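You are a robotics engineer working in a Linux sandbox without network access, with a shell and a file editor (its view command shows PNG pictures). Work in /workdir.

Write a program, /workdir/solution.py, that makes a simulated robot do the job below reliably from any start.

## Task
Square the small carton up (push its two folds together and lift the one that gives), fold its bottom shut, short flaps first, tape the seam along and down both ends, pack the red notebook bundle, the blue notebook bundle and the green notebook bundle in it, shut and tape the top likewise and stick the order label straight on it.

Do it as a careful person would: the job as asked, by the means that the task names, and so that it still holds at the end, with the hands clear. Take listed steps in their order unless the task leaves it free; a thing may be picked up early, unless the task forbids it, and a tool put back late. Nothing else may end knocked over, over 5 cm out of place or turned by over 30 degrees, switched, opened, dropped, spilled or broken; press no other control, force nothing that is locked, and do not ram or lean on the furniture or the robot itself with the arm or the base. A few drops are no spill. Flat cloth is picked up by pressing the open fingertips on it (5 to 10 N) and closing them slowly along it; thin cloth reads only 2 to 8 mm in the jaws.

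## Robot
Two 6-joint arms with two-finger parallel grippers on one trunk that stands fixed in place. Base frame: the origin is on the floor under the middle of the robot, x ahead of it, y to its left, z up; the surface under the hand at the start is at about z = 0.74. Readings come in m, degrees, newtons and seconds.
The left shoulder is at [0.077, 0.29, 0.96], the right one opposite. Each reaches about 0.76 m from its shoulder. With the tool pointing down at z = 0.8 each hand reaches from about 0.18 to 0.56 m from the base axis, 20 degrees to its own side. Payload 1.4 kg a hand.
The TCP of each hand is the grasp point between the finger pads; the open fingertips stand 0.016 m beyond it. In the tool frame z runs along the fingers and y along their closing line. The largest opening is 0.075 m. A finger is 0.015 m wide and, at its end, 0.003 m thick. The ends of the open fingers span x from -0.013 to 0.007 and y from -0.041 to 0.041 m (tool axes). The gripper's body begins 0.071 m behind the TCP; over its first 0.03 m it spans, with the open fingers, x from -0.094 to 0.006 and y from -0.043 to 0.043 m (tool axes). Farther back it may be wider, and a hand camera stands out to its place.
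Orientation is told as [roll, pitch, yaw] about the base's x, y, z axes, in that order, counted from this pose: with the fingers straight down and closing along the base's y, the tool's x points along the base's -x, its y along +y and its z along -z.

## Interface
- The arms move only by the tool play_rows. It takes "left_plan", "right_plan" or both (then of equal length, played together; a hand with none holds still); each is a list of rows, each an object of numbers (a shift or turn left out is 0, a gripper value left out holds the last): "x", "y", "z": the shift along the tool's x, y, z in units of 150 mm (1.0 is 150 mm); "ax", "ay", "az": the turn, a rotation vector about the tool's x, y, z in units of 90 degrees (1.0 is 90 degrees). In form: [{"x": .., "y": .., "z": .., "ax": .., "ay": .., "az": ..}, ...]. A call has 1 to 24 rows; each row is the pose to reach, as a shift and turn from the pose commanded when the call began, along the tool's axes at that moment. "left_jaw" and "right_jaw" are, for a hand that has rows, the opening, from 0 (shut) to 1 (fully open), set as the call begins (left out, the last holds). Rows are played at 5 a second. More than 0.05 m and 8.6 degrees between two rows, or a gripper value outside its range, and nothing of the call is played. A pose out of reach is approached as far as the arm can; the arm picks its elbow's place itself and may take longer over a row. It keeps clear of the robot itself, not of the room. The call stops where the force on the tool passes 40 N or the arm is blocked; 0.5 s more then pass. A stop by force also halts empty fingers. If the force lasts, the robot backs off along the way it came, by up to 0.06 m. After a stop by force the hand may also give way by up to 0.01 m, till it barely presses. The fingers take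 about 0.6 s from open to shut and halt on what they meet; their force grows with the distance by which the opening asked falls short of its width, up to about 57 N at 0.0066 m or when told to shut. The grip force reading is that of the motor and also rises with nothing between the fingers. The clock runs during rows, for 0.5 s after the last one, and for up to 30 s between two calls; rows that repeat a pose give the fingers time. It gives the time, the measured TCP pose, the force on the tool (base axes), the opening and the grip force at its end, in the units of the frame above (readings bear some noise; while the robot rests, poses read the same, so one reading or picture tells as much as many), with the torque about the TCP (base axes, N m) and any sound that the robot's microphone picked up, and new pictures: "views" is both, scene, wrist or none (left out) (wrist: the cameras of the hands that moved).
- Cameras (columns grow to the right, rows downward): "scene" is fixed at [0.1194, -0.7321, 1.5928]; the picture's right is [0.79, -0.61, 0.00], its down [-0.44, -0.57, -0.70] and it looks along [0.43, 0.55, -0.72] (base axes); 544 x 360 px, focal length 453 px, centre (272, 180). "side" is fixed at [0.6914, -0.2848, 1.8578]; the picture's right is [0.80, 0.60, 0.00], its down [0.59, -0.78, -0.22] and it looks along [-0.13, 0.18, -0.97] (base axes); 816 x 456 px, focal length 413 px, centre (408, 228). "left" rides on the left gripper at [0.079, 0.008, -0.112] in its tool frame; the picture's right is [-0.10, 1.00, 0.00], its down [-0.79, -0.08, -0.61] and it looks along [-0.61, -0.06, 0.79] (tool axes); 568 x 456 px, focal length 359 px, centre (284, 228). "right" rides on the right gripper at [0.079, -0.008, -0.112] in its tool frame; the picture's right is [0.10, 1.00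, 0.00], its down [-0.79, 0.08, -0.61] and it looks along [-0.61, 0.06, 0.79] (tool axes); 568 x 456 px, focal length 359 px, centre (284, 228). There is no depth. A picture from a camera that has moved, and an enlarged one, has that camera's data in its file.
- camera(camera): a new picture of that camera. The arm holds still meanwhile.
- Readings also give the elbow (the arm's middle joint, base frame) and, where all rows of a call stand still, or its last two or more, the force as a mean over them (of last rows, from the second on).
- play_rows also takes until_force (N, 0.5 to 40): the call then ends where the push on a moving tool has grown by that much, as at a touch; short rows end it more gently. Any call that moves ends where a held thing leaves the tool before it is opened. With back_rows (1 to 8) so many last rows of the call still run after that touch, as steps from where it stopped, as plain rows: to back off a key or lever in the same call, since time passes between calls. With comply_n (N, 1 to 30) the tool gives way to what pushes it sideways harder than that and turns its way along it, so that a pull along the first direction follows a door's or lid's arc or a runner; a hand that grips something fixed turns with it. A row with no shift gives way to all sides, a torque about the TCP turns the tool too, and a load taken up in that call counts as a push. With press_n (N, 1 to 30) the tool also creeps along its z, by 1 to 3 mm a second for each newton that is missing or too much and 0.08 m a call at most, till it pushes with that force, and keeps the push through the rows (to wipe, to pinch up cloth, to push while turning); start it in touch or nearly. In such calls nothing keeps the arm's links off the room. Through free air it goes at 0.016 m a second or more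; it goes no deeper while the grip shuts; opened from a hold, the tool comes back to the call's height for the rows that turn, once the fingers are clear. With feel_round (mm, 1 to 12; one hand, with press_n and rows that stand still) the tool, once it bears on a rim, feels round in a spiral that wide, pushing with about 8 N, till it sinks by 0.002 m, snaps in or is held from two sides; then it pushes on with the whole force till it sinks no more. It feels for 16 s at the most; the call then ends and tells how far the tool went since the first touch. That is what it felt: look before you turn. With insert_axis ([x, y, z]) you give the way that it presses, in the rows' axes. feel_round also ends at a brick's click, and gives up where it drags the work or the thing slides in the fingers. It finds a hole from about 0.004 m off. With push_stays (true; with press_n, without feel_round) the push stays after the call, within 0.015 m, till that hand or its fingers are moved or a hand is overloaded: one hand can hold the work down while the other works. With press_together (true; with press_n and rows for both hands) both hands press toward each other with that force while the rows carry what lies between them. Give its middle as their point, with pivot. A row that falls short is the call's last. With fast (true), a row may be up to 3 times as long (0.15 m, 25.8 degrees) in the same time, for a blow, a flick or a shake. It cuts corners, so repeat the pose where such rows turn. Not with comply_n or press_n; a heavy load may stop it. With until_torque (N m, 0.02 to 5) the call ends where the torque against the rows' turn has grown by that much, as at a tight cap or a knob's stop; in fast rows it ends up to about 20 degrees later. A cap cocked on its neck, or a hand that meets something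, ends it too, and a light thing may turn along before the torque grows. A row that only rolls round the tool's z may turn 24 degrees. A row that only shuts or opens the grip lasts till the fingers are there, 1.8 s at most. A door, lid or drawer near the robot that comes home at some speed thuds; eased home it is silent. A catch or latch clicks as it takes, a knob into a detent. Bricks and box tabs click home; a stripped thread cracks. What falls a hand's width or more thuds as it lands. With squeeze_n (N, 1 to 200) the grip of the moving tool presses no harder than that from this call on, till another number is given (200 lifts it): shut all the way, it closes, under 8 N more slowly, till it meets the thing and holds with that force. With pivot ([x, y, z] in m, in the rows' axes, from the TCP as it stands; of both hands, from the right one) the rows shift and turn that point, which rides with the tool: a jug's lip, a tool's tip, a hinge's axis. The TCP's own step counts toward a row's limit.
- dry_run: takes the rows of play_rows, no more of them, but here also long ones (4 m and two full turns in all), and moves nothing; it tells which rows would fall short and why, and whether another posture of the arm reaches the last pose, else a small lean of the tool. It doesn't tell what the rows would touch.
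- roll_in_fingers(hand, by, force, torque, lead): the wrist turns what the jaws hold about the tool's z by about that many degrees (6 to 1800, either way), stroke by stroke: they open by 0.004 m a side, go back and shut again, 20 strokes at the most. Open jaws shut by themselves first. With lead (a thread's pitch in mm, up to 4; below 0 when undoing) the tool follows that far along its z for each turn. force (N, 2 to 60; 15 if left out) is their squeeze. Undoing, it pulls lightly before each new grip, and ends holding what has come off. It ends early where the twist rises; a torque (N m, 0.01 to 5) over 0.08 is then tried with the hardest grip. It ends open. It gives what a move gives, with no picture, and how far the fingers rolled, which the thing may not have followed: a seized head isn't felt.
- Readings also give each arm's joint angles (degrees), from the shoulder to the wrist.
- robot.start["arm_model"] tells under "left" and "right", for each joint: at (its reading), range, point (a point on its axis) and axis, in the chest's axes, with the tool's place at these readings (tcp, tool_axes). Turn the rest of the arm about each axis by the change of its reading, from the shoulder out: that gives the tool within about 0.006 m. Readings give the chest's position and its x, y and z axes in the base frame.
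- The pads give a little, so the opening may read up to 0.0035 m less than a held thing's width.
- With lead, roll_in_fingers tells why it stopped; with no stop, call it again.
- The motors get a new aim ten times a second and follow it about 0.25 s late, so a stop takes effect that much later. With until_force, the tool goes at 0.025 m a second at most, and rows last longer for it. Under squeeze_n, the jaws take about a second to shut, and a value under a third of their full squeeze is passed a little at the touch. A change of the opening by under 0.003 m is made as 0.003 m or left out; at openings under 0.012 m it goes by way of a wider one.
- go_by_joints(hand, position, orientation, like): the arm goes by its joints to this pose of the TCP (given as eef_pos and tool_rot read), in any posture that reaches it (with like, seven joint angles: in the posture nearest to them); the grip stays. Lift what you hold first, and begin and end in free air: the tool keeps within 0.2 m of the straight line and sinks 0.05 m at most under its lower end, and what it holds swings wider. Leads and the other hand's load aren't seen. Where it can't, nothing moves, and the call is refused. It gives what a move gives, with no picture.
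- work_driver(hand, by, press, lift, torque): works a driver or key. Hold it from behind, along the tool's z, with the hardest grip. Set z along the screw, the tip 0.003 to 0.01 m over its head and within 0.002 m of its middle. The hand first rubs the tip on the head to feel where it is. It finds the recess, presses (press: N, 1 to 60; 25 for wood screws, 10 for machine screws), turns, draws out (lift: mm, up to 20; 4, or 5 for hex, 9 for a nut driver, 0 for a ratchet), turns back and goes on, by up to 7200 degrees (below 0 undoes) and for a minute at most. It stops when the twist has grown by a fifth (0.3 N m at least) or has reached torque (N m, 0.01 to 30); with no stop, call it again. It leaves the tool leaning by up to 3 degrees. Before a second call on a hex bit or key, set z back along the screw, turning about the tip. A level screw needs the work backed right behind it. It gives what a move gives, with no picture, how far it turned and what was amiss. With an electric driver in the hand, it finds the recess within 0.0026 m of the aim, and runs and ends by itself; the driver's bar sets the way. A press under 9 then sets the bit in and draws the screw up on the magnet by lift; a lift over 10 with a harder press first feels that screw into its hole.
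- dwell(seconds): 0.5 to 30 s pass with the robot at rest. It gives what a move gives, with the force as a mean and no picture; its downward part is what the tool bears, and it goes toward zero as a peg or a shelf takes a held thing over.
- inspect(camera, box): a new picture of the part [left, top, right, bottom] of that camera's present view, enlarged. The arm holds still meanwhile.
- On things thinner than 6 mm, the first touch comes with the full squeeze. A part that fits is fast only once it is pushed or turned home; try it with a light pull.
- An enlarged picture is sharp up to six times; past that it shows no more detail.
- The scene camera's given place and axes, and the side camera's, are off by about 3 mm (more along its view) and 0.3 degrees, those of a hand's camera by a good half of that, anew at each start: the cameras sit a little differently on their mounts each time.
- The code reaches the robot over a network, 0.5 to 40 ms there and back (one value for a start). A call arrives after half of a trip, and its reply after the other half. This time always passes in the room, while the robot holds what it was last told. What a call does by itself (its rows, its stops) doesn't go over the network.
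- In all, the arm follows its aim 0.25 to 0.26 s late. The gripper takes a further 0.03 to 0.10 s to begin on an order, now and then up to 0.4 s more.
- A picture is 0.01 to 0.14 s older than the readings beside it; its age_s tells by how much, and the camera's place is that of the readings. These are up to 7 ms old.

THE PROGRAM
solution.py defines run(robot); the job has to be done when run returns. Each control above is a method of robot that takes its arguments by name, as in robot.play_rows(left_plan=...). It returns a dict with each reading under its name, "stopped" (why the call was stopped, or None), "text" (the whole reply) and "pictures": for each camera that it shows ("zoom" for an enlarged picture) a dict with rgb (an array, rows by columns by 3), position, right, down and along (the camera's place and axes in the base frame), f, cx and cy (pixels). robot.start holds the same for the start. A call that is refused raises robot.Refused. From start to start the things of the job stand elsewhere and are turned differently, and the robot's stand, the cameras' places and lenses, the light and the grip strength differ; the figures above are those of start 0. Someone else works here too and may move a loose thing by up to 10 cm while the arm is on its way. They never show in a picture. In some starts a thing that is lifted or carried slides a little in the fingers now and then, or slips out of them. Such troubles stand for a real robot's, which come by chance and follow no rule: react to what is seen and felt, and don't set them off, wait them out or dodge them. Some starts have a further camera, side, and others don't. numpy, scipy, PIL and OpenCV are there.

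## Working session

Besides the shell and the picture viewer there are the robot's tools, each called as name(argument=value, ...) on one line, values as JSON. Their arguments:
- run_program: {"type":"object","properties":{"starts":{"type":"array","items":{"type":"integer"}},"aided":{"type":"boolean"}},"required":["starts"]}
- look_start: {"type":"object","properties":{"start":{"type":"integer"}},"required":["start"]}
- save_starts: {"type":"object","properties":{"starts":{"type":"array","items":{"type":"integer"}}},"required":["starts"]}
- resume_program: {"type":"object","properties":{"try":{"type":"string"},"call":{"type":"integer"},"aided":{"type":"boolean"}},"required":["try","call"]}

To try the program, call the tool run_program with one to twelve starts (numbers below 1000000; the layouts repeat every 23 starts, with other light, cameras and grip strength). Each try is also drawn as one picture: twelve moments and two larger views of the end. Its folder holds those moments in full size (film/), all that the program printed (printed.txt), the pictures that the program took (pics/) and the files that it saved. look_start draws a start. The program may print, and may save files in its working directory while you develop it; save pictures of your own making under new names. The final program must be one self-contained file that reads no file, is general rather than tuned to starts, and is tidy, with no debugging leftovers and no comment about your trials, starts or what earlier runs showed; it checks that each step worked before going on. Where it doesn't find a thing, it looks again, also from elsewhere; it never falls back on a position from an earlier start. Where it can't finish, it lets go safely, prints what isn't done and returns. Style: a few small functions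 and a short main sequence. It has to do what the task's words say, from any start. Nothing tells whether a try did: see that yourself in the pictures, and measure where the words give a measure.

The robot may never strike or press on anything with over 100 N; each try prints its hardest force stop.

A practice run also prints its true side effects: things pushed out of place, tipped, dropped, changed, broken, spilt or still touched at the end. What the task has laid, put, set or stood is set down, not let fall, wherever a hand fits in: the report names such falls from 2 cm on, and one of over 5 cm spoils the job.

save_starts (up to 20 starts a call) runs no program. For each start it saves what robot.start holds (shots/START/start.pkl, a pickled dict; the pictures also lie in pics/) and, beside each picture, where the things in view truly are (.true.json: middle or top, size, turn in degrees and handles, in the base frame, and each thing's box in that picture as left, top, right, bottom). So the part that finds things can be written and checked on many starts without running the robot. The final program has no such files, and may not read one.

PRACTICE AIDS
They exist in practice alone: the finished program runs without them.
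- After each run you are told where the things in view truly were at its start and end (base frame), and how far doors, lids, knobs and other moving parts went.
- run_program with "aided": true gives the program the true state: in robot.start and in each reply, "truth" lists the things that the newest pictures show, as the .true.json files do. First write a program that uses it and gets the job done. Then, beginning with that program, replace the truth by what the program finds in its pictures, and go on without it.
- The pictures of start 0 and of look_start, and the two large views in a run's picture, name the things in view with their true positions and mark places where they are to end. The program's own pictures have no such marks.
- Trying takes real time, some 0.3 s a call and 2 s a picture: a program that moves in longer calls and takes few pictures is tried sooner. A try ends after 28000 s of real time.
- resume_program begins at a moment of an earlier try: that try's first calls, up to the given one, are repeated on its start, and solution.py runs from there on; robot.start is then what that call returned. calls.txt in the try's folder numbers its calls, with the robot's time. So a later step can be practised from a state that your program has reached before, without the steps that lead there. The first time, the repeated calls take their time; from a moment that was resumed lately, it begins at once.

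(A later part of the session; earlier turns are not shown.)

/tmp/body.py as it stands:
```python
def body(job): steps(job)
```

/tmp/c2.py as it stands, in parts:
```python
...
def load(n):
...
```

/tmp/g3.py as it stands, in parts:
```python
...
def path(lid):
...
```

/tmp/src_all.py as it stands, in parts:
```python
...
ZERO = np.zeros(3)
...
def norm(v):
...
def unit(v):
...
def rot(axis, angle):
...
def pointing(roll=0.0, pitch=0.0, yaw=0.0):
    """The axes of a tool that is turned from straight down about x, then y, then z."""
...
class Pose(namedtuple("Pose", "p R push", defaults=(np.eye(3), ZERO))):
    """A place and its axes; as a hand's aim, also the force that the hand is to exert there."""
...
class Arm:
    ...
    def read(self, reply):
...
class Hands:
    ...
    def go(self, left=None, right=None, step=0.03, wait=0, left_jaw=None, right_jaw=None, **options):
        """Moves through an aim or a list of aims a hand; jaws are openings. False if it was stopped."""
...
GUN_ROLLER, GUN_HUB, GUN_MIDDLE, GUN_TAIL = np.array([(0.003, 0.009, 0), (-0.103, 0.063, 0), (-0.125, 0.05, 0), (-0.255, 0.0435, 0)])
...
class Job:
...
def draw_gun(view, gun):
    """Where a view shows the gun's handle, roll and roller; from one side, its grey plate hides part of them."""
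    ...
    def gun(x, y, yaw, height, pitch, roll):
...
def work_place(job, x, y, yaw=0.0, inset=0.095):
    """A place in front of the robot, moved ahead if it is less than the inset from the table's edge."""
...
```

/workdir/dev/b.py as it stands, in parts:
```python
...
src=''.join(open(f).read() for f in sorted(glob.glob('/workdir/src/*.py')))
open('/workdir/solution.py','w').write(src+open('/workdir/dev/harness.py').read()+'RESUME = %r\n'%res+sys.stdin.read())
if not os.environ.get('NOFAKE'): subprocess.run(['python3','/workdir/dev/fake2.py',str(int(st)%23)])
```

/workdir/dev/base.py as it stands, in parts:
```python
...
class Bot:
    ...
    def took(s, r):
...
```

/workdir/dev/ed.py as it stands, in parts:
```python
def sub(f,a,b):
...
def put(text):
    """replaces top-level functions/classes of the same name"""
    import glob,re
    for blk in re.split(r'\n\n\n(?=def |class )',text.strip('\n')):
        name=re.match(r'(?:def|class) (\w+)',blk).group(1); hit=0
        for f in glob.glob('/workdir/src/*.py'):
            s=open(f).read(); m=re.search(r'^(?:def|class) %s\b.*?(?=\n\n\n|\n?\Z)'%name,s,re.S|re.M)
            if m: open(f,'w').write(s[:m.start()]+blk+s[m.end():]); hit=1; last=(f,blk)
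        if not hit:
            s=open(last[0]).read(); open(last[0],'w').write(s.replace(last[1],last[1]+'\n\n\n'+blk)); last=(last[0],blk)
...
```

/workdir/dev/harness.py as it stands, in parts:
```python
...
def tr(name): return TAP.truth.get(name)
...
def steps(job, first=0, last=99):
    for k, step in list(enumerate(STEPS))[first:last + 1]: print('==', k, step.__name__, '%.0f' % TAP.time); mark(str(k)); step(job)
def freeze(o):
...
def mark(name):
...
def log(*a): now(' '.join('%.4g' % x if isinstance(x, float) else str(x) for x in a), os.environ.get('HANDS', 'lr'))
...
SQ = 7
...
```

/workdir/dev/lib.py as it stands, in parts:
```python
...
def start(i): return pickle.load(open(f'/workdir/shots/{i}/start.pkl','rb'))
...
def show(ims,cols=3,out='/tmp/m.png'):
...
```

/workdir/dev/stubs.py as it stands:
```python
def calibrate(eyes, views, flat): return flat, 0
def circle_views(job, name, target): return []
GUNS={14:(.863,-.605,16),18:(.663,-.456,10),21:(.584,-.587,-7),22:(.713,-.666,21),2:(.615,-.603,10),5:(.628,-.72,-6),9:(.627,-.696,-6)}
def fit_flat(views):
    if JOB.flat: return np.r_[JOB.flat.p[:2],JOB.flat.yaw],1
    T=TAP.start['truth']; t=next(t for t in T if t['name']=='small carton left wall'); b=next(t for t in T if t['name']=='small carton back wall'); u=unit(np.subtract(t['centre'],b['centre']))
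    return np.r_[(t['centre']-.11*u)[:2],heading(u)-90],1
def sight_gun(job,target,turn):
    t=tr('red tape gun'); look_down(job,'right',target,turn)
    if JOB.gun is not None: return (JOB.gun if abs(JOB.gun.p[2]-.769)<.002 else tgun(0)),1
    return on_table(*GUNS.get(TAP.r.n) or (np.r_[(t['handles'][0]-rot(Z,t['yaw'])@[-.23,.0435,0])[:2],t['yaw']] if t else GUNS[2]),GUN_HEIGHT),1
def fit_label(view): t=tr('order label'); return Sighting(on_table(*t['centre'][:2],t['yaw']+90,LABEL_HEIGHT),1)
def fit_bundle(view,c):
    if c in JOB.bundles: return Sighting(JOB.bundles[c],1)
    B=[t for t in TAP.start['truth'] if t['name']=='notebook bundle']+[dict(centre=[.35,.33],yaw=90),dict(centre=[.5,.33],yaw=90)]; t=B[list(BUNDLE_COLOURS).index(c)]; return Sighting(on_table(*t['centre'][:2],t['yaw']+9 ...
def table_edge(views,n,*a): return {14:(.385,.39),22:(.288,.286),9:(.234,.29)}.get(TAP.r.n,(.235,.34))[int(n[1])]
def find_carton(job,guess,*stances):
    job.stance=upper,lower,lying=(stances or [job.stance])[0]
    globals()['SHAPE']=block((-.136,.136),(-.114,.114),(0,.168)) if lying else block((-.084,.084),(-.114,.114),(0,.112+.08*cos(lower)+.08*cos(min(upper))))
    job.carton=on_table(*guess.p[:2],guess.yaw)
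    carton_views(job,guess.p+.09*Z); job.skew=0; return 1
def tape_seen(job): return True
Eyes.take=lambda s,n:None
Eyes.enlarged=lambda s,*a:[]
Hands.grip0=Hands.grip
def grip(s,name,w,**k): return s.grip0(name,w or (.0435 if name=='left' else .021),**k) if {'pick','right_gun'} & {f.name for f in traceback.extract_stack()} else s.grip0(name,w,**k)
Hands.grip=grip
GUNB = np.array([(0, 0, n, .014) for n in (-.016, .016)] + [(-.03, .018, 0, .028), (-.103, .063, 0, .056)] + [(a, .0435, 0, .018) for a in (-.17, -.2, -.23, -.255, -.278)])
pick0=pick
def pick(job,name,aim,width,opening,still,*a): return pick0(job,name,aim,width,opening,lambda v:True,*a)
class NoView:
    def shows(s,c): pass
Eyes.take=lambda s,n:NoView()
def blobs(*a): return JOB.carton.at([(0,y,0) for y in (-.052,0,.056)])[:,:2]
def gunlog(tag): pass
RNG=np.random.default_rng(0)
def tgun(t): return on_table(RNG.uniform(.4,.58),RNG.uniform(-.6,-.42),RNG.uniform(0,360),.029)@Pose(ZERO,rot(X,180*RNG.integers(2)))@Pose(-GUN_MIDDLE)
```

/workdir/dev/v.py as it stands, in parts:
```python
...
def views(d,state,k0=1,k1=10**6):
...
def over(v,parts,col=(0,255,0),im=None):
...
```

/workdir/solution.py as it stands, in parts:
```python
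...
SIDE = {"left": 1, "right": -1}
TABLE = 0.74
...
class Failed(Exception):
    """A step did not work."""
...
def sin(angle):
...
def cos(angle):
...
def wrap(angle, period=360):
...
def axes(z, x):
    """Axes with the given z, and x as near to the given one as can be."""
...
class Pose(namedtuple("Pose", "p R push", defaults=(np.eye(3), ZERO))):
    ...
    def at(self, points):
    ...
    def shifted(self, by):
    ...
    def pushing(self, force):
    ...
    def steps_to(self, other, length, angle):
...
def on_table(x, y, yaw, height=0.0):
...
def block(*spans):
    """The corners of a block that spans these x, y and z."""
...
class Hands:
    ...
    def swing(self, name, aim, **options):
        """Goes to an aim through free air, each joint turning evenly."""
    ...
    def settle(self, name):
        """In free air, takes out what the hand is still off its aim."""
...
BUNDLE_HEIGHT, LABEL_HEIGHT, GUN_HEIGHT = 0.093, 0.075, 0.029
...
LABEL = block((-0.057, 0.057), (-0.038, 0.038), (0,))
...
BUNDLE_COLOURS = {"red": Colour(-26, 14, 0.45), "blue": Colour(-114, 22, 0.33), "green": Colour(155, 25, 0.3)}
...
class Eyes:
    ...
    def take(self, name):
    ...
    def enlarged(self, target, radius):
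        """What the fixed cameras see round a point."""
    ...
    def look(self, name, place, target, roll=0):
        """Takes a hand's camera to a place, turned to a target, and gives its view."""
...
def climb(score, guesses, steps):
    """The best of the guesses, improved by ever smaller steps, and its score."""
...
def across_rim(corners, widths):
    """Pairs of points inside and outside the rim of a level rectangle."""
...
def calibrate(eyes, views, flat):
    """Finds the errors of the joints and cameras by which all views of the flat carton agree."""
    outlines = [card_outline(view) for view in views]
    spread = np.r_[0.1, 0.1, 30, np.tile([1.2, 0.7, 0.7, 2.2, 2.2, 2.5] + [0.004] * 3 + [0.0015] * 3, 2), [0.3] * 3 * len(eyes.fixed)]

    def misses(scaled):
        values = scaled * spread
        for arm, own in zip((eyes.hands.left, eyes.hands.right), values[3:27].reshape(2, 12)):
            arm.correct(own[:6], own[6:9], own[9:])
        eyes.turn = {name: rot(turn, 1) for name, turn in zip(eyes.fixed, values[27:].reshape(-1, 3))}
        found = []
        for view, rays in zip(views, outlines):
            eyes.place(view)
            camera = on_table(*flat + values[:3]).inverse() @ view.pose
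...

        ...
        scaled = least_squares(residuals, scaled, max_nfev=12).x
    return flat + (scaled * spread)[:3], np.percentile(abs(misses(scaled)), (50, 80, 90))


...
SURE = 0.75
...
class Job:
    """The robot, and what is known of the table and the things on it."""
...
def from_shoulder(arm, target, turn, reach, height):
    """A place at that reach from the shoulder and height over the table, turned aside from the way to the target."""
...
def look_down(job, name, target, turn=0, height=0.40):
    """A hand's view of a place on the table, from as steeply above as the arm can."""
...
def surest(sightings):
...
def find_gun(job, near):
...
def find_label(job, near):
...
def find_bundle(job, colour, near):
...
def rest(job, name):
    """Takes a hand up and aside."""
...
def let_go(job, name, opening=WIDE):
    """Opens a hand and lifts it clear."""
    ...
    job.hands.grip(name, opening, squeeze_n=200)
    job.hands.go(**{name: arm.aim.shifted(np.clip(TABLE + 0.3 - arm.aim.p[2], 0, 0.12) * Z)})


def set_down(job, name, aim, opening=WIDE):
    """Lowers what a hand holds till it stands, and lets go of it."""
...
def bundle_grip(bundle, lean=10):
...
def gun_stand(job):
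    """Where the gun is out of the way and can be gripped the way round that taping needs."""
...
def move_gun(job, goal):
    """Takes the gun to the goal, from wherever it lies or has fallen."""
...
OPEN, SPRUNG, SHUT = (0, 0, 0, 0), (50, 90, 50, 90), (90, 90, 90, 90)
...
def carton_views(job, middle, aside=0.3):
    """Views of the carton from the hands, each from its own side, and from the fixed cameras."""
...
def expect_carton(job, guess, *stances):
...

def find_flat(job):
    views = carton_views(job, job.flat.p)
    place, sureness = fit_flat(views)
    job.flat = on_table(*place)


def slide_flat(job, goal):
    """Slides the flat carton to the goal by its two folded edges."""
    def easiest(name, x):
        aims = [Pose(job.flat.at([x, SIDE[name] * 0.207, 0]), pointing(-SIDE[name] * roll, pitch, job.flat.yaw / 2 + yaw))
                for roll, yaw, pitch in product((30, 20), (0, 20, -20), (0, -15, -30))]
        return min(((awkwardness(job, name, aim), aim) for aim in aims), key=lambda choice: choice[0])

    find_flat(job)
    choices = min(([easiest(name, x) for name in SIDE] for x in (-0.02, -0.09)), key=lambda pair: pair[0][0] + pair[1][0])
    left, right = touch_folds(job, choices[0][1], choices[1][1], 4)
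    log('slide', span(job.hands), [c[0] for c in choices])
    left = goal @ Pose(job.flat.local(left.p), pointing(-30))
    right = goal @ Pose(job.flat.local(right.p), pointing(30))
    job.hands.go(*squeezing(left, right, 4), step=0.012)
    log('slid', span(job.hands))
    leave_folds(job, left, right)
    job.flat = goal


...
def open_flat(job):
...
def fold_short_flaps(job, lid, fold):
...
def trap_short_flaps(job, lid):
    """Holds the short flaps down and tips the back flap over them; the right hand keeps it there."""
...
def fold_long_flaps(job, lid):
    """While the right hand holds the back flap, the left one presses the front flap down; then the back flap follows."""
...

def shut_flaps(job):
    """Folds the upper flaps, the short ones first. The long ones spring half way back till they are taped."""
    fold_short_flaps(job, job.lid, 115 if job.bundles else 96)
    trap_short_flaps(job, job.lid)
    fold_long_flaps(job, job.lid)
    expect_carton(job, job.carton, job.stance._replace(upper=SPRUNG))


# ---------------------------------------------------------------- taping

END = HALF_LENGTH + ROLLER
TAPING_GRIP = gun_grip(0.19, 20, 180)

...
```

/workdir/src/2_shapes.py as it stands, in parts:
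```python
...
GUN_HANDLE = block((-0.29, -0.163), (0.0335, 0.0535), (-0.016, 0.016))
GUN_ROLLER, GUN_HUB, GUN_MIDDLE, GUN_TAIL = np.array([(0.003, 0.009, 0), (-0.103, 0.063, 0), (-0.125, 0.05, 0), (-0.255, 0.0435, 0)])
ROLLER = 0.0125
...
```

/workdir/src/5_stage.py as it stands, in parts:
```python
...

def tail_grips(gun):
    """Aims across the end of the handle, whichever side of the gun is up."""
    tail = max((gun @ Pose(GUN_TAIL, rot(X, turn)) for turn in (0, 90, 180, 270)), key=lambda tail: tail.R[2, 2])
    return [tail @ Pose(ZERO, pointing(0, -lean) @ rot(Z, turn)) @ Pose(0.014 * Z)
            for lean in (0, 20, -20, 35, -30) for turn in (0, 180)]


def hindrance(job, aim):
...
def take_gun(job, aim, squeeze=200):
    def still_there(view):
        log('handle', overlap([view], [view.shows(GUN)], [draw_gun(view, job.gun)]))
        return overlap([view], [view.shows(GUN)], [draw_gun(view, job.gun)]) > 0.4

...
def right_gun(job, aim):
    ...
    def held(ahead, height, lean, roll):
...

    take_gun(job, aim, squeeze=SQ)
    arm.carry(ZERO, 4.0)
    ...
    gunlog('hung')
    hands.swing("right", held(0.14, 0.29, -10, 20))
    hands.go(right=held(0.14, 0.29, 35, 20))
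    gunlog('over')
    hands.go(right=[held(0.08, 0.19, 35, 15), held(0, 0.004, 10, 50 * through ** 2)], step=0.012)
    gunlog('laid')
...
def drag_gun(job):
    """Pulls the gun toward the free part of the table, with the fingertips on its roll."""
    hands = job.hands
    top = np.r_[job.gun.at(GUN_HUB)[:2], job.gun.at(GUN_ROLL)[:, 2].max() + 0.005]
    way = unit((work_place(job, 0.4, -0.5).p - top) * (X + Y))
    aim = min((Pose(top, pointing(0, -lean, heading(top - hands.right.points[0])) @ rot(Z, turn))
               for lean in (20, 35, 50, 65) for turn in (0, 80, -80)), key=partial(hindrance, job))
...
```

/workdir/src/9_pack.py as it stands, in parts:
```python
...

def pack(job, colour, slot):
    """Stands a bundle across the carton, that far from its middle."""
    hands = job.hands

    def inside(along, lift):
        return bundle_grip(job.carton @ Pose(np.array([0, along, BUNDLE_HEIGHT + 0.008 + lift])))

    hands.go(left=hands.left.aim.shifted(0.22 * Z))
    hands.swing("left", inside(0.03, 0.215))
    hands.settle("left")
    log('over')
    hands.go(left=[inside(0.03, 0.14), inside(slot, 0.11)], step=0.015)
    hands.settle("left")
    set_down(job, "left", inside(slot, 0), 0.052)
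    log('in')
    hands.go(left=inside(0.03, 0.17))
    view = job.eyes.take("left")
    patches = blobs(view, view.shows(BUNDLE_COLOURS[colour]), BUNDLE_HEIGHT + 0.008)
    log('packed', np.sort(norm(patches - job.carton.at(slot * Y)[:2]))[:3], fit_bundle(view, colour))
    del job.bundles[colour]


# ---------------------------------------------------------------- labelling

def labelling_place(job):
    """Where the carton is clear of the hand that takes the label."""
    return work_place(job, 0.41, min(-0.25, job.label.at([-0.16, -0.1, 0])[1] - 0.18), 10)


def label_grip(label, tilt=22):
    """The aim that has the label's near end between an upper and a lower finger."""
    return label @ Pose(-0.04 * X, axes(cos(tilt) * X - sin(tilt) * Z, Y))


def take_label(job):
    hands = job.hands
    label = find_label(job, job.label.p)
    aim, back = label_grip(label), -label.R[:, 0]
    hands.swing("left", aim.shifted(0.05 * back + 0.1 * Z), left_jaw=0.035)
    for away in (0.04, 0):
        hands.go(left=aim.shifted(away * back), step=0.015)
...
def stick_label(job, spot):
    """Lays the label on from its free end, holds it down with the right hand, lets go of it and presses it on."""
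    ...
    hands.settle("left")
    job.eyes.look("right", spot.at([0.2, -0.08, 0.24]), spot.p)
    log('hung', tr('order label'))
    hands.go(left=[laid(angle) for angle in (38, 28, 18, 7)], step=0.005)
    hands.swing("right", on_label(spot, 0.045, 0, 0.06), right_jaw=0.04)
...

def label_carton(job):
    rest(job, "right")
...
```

```bash
cd /workdir && python3 - <<'E'
import sys,re; sys.path.insert(0,'dev')
from ed import *
put('''
def tail_grips(gun):
    """Aims across the rear half of the handle, whichever side of the gun is up."""
    tail = max((gun @ Pose(GUN_TAIL, rot(X, turn)) for turn in (0, 90, 180, 270)), key=lambda tail: tail.R[2, 2])
    return [tail @ Pose(ZERO, rot(X, roll) @ pointing(0, -lean) @ rot(Z, turn)) @ Pose(0.014 * Z)
            for roll, lean, turn in product((0, 15, -15), (0, 20, -20, 35, -30), (0, 180))]
''')
sub(2,"(-0.255, 0.0435, 0)])","(-0.24, 0.0435, 0)])")
sub(5,"squeeze=SQ","squeeze=10")
sub(5,"[draw_gun(view, job.gun)]) > 0.4","[draw_gun(view, job.gun)]) > 0.3")
sub(5,"""held(0.14, 0.29, -10, 20))
    hands.go(right=held(0.14, 0.29, 35, 20))""","""held(0.14, 0.29, -15, 18))
    hands.go(right=held(0.14, 0.27, 35, 12))""")
sub(5,"held(0.08, 0.19, 35, 15)","held(0.07, 0.19, 35, 3)")
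sub(5,"""    way = unit((work_place(job, 0.4, -0.5).p - top) * (X + Y))
""","""    way, axle = work_place(job, 0.35, -0.5).p - top, job.gun.R[:, 2]
    way = unit((axle * (axle @ way) if abs(axle[2]) < 0.5 else way) * (X + Y))
""")
sub(5,'"""Pulls the gun toward the free part of the table, with the fingertips on its roll."""','"""With the fingertips on its roll, pulls the gun toward the free part of the table; from its edge, it tips over."""')
s=open('src/5_stage.py').read(); s=re.sub(r"    gunlog\('\w+'\)\n","",s); open('src/5_stage.py','w').write(s)
E
cat > /tmp/j.py <<'E'
import pickle,glob,sys,numpy as np
for d in sorted(sum((glob.glob('/workdir/runs/%s_*'%a) for a in sys.argv[1:]),[])):
    try: H=pickle.load(open(d+'/hist.pkl','rb'))
    except: continue
    last={}
    for t,st,T,r in H:
        if 'left_eef_pos' not in r: continue
        for x in T:
            if x['name'] not in ('small carton','red tape gun','notebook bundle','label feeder','order label'): continue
            c=np.array(x['centre']); P=last.get(x['name'])
            if P is not None and (len(P[1])==3 or x['name']!='notebook bundle'):
                j=np.linalg.norm(P[1]-c,axis=1).min(); dist=min(np.linalg.norm(c-r[h+'_eef_pos']) for h in ('left','right'))
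                if j>.02 and ('look' in st or 'swing' in st and min(r['left_grasp_force'],r['right_grasp_force'])<99 and not {'bring_gun','lay_gun_down','pack','stick_label','right_gun'}&set(st[-3:]) or 'pick' in st): print(d[-12:],'%.0f(%.0f)'%(t,P[0]),x['name'],'%.3f'%j,'%.2f'%dist,st[-5:-2])
        for n in {x['name'] for x in T if 'centre' in x}: last[n]=(t,np.array([x['centre'] for x in T if x['name']==n]))
E
python3 /tmp/j.py 074 075 076 | grep -v "stick_label\|'pack'\|bring_gun\|lay_gun" | head -30
```

```text
074_start105 225(131) small carton 0.137 0.41 ['carton_views', 'look', 'swing']
074_start105 342(339) small carton 0.021 0.19 ['carton_views', 'look', 'swing']
074_start105 345(342) small carton 0.097 0.19 ['carton_views', 'look', 'swing']
074_start105 348(347) small carton 0.027 0.12 ['carton_views', 'look', 'swing']
074_start107 337(335) small carton 0.091 0.19 ['carton_views', 'look', 'swing']
074_start107 340(339) small carton 0.044 0.11 ['carton_views', 'look', 'swing']
075_start104 552(520) small carton 0.079 0.38 ['carton_views', 'look', 'swing']
075_start105 232(132) small carton 0.132 0.42 ['carton_views', 'look', 'swing']
075_start105 561(529) small carton 0.073 0.39 ['carton_views', 'look', 'swing']
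075_start106 558(526) small carton 0.111 0.43 ['carton_views', 'look', 'swing']
075_start109 186(130) small carton 0.139 0.19 ['open_up', 'touch_folds', 'swing']
075_start109 564(533) small carton 0.077 0.38 ['carton_views', 'look', 'swing']
075_start111 207(163) small carton 0.134 0.42 ['carton_views', 'look', 'swing']
076_start107 414(408) red tape gun 0.331 0.32 ['look_down', 'look', 'swing']
076_start111 204(160) small carton 0.129 0.42 ['carton_views', 'look', 'swing']
076_start112 196(152) small carton 0.135 0.42 ['carton_views', 'look', 'swing']
076_start112 539(507) small carton 0.077 0.39 ['carton_views', 'look', 'swing']
076_start114 255(159) small carton 0.024 0.41 ['carton_views', 'look', 'swing']
076_start114 596(564) small carton 0.071 0.39 ['carton_views', 'look', 'swing']
076_start115 195(129) small carton 0.092 0.41 ['carton_views', 'look', 'swing']
076_start115 534(507) small carton 0.076 0.39 ['carton_views', 'look', 'swing']
076_start116 216(171) small carton 0.134 0.41 ['carton_views', 'look', 'swing']
076_start116 550(521) small carton 0.078 0.39 ['carton_views', 'look', 'swing']
```

```bash
cd /workdir && for d in runs/076_*; do echo ${d##*start} $(grep -E "^ +(calibrate|fit_flat)" $d/log.txt | sed -E 's/.*calibrate.*\] \[/cal[/; s/.*fit_flat.*\] (0\...).*/\1/' | tr '\n' ' ') $(grep "^packed" $d/log.txt | sed -E 's/packed (\[[^]]*\]).*float64\((.{4}).*/\1\2/' | tr '\n' ' ') $(grep -E "^(flaps|label|pinch) " $d/log.txt | cut -d' ' -f1-3 | sed -E 's/ [a-z{].*//'); done; grep -h fit_carton runs/076_start11[35]/log.txt | awk '{printf "%s ", $NF}'
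cat > /tmp/a.py <<'E'
import sys; sys.path.insert(0,'/workdir/dev')
from v import *
ims=[]
for s in (111,114):
    job,V=views('076_start%d'%s,'end',600)
    W=[v for v in V if 'label_carton' in v.stack]
    ims+=[cv2.resize(v.rgb,(320,256)) for v in W[:8]]
show(ims,4)
E
python3 /tmp/a.py
```

```text
106 0.86 cal[0.782 1.743 2.466]
107 0.82 cal[0.838 1.871 3.082] 0.95 0.95 flaps 0.0025 0.0025 pinch 0.0027
111 0.91 cal[0.848 1.89 2.586] 0.95 0.95 [0.014 0.037 0.053]0.92 [0.011]0.81 [0.01]0.78 flaps 0.0026 0.0026 pinch 0.0026 flaps 0.0026 0.0026 pinch 0.0026 label 0.0003
112 0.89 cal[0.7 1.474 2.028] 0.95 0.94 [0.012 0.04 0.052]0.93 [0.011]0.83 [0.015]0.81 flaps 0.0025 0.0028 pinch 0.0028 flaps 0.0025 0.0028 pinch 0.0028
113 0.92 cal[0.742 1.738 2.621] 0.95 0.95 [0.011 0.036 0.036]0.89 [0.016]0.82 [0.01]0.79 flaps 0.0026 0.0026 pinch 0.0027 flaps 0.0026 0.0027 pinch 0.0027
114 0.89 cal[0.835 1.842 2.819] 0.95 0.94 [0.011 0.045 0.055]0.94 [0.009]0.83 [0.016]0.81 flaps 0.0027 0.0027 pinch 0.0027 flaps 0.0027 0.0027 pinch 0.0027 label 0.0003
115 0.92 cal[1.026 2.393 7.225] 0.95 0.95 [0.015 0.036 0.039]0.94 [0.018]0.83 [0.008]0.80 flaps 0.0027 0.0027 pinch 0.0027 flaps 0.0027 0.0027 pinch 0.0027 label 0
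116 0.88 cal[0.988 2.235 3.918] 0.95 0.94 [0.011 0.036 0.051]0.90 [0.015]0.83 [0.017]0.80 flaps 0.0024 0.0024 pinch 0.0024 flaps 0.0024 0.0024 pinch 0.0024 label 0.0003
0.96 0.90 0.61 0.89 0.93 0.94 0.94 0.92 0.95 0.95 0.87 0.94 0.81 0.96 0.96 0.96 0.94 0.94 0.93 0.95 0.94 0.96 0.89 0.75 0.89 0.94 0.94 0.96 0.92 0.96 0.96 0.87 0.96 0.85 0.95 0.94 0.94 0.95 0.96 0.94 0.97 0.97 
```

View /tmp/m.png

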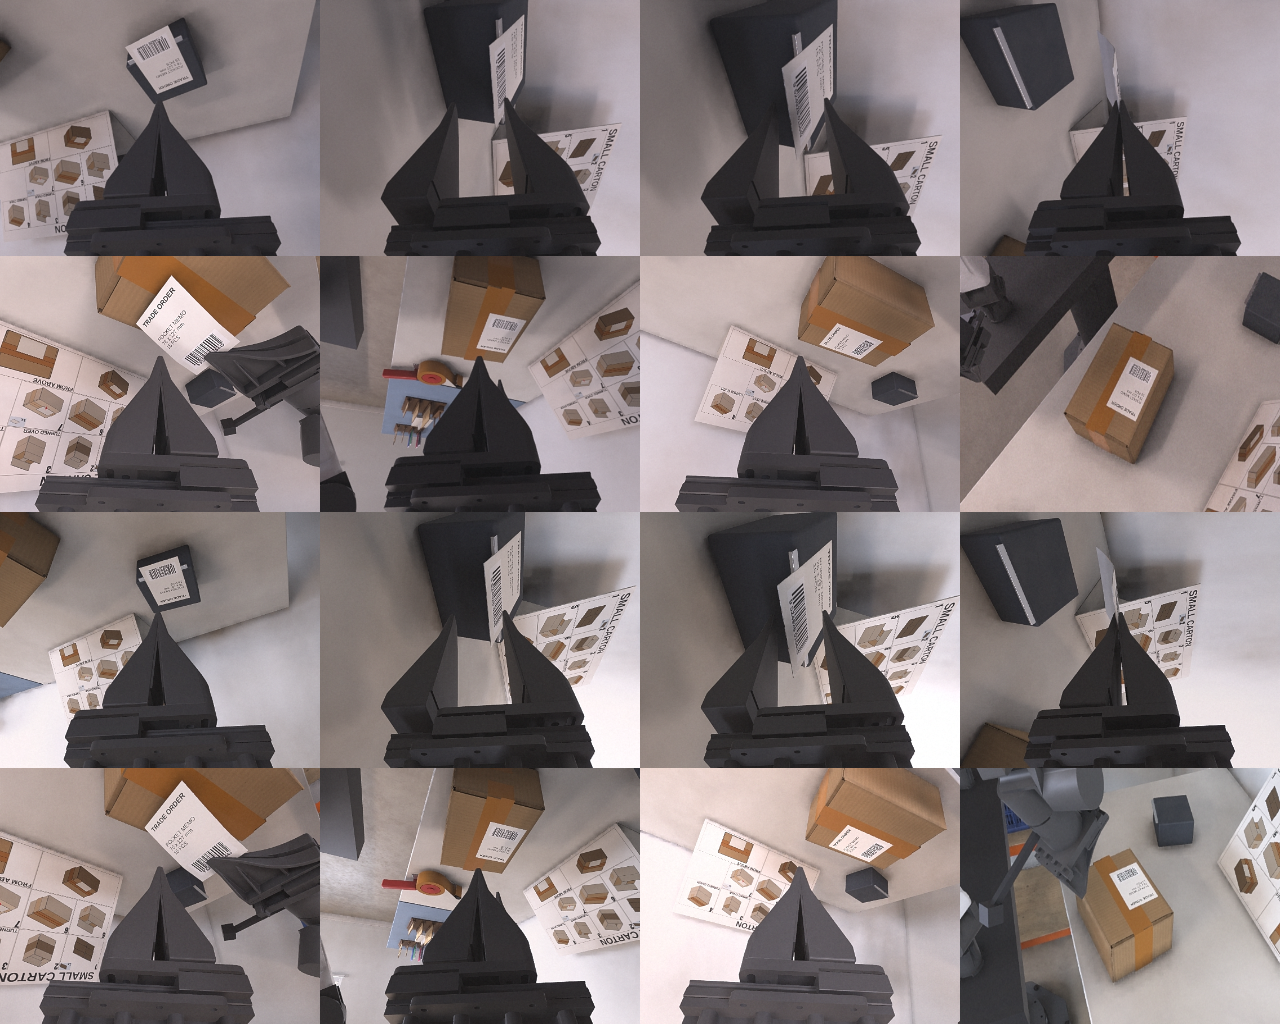

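```bash
cd /workdir && python3 - <<'E'
import sys,re; sys.path.insert(0,'dev')
from ed import *
sub(3,'''    """Finds the errors of the joints and cameras by which all views of the flat carton agree."""''','''    """Finds the errors of the joints and cameras by which all views of the flat carton agree.

    Tells the carton's place, and how many pixels its outlines still stray.
    """''')
sub(3,"np.percentile(abs(misses(scaled)), (50, 80, 90))","np.percentile(abs(misses(scaled)), 80)")
put('''
def circle_views(job, name, target):
    """Views of a target with the arm's joints in many different places."""
    stations = ((0, 0.20, 0.42, 0), (14, 0.30, 0.33, 60), (-18, 0.22, 0.44, 75), (-35, 0.33, 0.30, 20), (-30, 0.18, 0.30, -30),
                (-20, 0.32, 0.41, -70), (10, 0.17, 0.33, -75), (16, 0.28, 0.28, -25), (-5, 0.15, 0.27, 35), (-38, 0.26, 0.46, 0))
    return [job.eyes.look(name, from_shoulder(job.hands[name], target, -SIDE[name] * turn, reach, height), target, SIDE[name] * roll)
            for turn, reach, height, roll in stations]


def gauge_robot(job):
    """Finds the flat carton and, by it, the errors of the arms and cameras. Gives the views that this took."""
    eyes = job.eyes
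    views = [eyes.view(name, picture) for name, picture in eyes.robot.start["pictures"].items()]
    for _ in range(3):
        flat = fit_flat(views[-4:])[0]
        middle = on_table(*flat).p
        rest(job, "left")
        views = circle_views(job, "right", middle)
        rest(job, "right")
        views += eyes.enlarged(middle, 0.25) + circle_views(job, "left", middle)
        flat, stray = calibrate(eyes, views, flat)
        if stray < 6:
            job.flat = on_table(*flat)
            return views
    raise Failed("the views of the flat carton do not agree")


def survey(job):
    """Finds the edges of the table and all the things on it."""
    views = gauge_robot(job) + [look_down(job, "left", np.array([x, y, TABLE + BUNDLE_HEIGHT]))
                                for x, y in ((0.36, 0.02), (0.56, 0.05), (0.52, 0.27), (0.36, 0.27))]
    job.near_edge = table_edge(views, X, np.arange(0.19, 0.45, 0.002), np.arange(-0.6, 0.3, 0.01))
    job.left_edge = table_edge(views, Y, np.arange(0.24, 0.6, 0.002), np.arange(0.3, 0.8, 0.01))
    for colour in BUNDLE_COLOURS:
        place, sureness = surest(fit_bundle(view, colour) for view in views[-4:])
        job.bundles[colour] = place if sureness > SURE else find_bundle(job, colour, place.p)
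    place, sureness = surest(map(fit_label, views[-4:]))
    job.label = place if sureness > SURE else find_label(job, place.p)
    rest(job, "left")
    job.gun_home = find_gun(job, job.flat.p + [0.06, -0.38, 0])
''')
put('''
def find_flat(job):
    for aside in (0.3, 0.22):
        place, sureness = fit_flat(carton_views(job, job.flat.p, aside))
        job.flat = on_table(*place)
        if sureness > SURE:
            return job.flat
    raise Failed("the flat carton is not to be seen")


def square_up(job):
    place = work_place(job, 0.385, -0.22, inset=0.05)
    if job.flat.p[1] > place.p[1] - 0.03:
        move_gun(job, gun_stand(job))
    for _ in range(4):
        if find_flat(job).steps_to(place, 0.03, 8) < 1:
            break
        slide_flat(job, place)
    else:
        raise Failed("the flat carton would not slide")
    move_gun(job, gun_stand(job))
    mark('slid')
    open_flat(job)
''')
sub(6,"    find_flat(job)\n    choices =","    choices =")
put('''
def shut_flaps(job):
    """Folds the upper flaps, the short ones first. The long ones spring half way back till they are taped."""
    for _ in range(2):
        fold_short_flaps(job, job.lid, 96 if job.stance.lower else 115)
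        trap_short_flaps(job, job.lid)
        fold_long_flaps(job, job.lid)
        expect_carton(job, job.carton, *(job.stance._replace(upper=flaps) for flaps in (SPRUNG, (0, 50, 0, 50))))
        if job.stance.upper == SPRUNG:
            return
    raise Failed("the flaps would not stay folded")
''')
put('''
def pack(job, colour, slot):
    """Stands a bundle across the carton, that far from its middle."""
    hands = job.hands

    def inside(along, lift):
        return bundle_grip(job.carton @ Pose(np.array([0, along, BUNDLE_HEIGHT + 0.008 + lift])))

    hands.go(left=hands.left.aim.shifted(0.22 * Z))
    hands.swing("left", inside(0.03, 0.215))
    hands.settle("left")
    hands.go(left=[inside(0.03, 0.14), inside(slot, 0.11)], step=0.015)
    hands.settle("left")
    set_down(job, "left", inside(slot, 0), 0.052)
    for along, lift in ((0.03, 0.17), (-0.01, 0.2)):
        hands.go(left=inside(along, lift))
        view = job.eyes.take("left")
        patches = blobs(view, view.shows(BUNDLE_COLOURS[colour]), BUNDLE_HEIGHT + 0.008)
        if np.any(norm(patches - job.carton.at(slot * Y)[:2]) < 0.05):
            del job.bundles[colour]
            return
    raise Failed(f"the {colour} bundle is not in the carton")


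def label_grip(label, tilt=22):
    """The aim that has the label's near end between an upper and a lower finger."""
    return label @ Pose(-0.04 * X, axes(cos(tilt) * X - sin(tilt) * Z, Y))


def label_on_feeder(job):
    place, sureness = fit_label(job.eyes.take("left"))
    log('feeder', sureness, norm(place.p - job.label.p))
    return sureness > 0.6 and norm(place.p - job.label.p) < 0.03


def take_label(job):
    hands = job.hands
    for _ in range(3):
        label = find_label(job, job.label.p)
        aim, back = label_grip(label), -label.R[:, 0]
        above = aim.shifted(0.04 * back + 0.16 * Z)
        hands.swing("left", above, left_jaw=0.035)
        label_on_feeder(job)
        for away in (0.04, 0):
            hands.go(left=aim.shifted(away * back), step=0.015)
            hands.settle("left")
        hands.grip("left", 0)
        hands.go(left=aim.shifted(0.02 * back + 0.03 * Z), step=0.006)
        hands.go(left=above, step=0.012)
        if not label_on_feeder(job):
            return
    raise Failed("the order label does not come off its feeder")


def label_carton(job):
    rest(job, "right")
    take_label(job)
    stick_label(job, job.lid @ LABEL_SPOT)
    expect_carton(job, job.carton)
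    if not label_seen(job, job.lid @ LABEL_SPOT):
        raise Failed("the order label is not straight on the carton")
''')
sub(9,"""    job.eyes.look("right", spot.at([0.2, -0.08, 0.24]), spot.p)
    log('hung', tr('order label'))
""","")
sub(9,"def labelling_place(job):","LABEL_SPOT = Pose(np.array([0.034, 0, 0.003]), rot(Z, -90))\n\n\ndef labelling_place(job):")
sub(9,"def label_carton(job):",'''def label_seen(job, spot):
    """Whether one of the last views shows a pale oblong that lies straight at the spot."""
    guesses = [*spot.p[:2], spot.yaw] + block(*[np.linspace(-0.03, 0.03, 11)] * 2, (-8, 0, 8))
    fits = [climb(partial(contrast, view, -abs(view.tint), across_rim(LABEL, (0.002, 0.005)), height=spot.p[2] - TABLE),
                  guesses, (0.003, 0.003, 2)) for view in job.views]
    log('labelled', [(round(wrap(place[2] - spot.yaw)), round(float(sureness), 2)) for place, sureness in fits])
    return any(sureness > 0.5 and abs(wrap(place[2] - spot.yaw)) < 5 for place, sureness in fits)


def label_carton(job):''')
s=open('src/9_pack.py').read()
s=s[:s.index('STEPS = ')]+'''def let_go_safely(job):
    """Lowers what a hand still carries till it bears on something, and takes both hands away."""
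    for name in SIDE:
        arm = job.hands[name]
        with suppress(Failed, job.hands.robot.Refused):
            if arm.weight:
                job.hands.go(**{name: Pose(np.r_[arm.aim.p[:2], TABLE + 0.01], arm.aim.R)}, step=0.005, until_force=10)
        with suppress(Failed, job.hands.robot.Refused):
            let_go(job, name)


STEPS = ((survey, "finding the things"), (make_room, "making room"), (square_up, "squaring the carton up"),
         (stand_upside_down, "standing it on its head"), (shut_flaps, "folding its bottom"), (tape_bottom, "taping its bottom"),
         (stand_upright, "standing it upright"), (pack_bundles, "packing the bundles"), (shut_flaps, "folding its top"),
         (tape_top, "taping its top"), (label_carton, "labelling it"), (put_gun_back, "putting the tape gun back"))


def run(robot):
    job = Job(robot)
    for done, (step, _) in enumerate(STEPS):
        try:
            step(job)
        except (Failed, robot.Refused) as trouble:
            let_go_safely(job)
            print(f"Stopped: {trouble}. Not done: {', '.join(what for _, what in STEPS[done:])}.")
            return
    print("The carton is packed, taped and labelled.")
'''
open('src/9_pack.py','w').write(s)
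sub(5,"job.hands.go(**{name: arm.aim.shifted(np.clip","job.hands.go(**{name: arm.aim.pushing(ZERO).shifted(np.clip")
sub('dev/harness.py',"for k, step in list(enumerate(STEPS))","for k, (step, _) in list(enumerate(STEPS))")
E
cat > dev/final.py <<'E'
"""writes the final solution.py: the sources without development calls"""
import glob,re
src=''.join(open(f).read() for f in sorted(glob.glob('/workdir/src/*.py')))
src=re.sub(r'^ +(log|mark|gunrep|gunlog)\(.*\n','',src,flags=re.M)
src=re.sub(r'^ +self\.heard .*\n','',src,flags=re.M)
compile(src,'s','exec'); open('/workdir/solution.py','w').write(src); print(src.count('\n'),'lines')
E
cat >> dev/stubs.py <<'E'
def label_on_feeder(job): return job.hands.left.width>.01
def label_seen(*a): return True
E
python3 dev/b.py < /tmp/body.py | grep -v "relaxed\|gun table\|carton right" | cut -c1-150
```

```text
fake 2 t=813
    feeder left label_carton>take_label 9.76 [1626] 
```

```bash
cd /workdir && ls && wc -l src/*.py && cat /tmp/body.py && cat dev/b.py && cat dev/final.py
```

```text
dev
last.sh
mont.py
pics
runs
shots
solution.py
src
start0
  355 src/1_core.py
   57 src/2_shapes.py
  214 src/3_vision.py
  202 src/4_find.py
  221 src/5_stage.py
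  275 src/6_carton.py
   97 src/7_shut.py
  133 src/8_tape.py
  164 src/9_pack.py
 1718 total
def body(job): steps(job)
"""b.py [run mark] < body : writes the dev solution.py and runs the kinematic stand-in (env START, V, NOFAKE)"""
import sys,glob,pickle,os,subprocess
res=None; st=os.environ.get('START','2')
if len(sys.argv)>1:
    d=glob.glob('/workdir/runs/'+sys.argv[1]+('*' if '_' not in sys.argv[1] else ''))[0]; st=d.split('start')[1]; res=d+'/state_%s.pkl'%(sys.argv[2] if len(sys.argv)>2 else 'end')
    t=pickle.load(open(res,'rb'))[0]; L=[l.split() for l in open(d+'/calls.txt') if l[0].isdigit()]
    print('resume',os.path.basename(d),[l[0] for l in L if float(l[1])<=t+.15][-1])
src=''.join(open(f).read() for f in sorted(glob.glob('/workdir/src/*.py')))
open('/workdir/solution.py','w').write(src+open('/workdir/dev/harness.py').read()+'RESUME = %r\n'%res+sys.stdin.read())
if not os.environ.get('NOFAKE'): subprocess.run(['python3','/workdir/dev/fake2.py',str(int(st)%23)])
"""writes the final solution.py: the sources without development calls"""
import glob,re
src=''.join(open(f).read() for f in sorted(glob.glob('/workdir/src/*.py')))
src=re.sub(r'^ +(log|mark|gunrep|gunlog)\(.*\n','',src,flags=re.M)
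src=re.sub(r'^ +self\.heard .*\n','',src,flags=re.M)
compile(src,'s','exec'); open('/workdir/solution.py','w').write(src); print(src.count('\n'),'lines')
```

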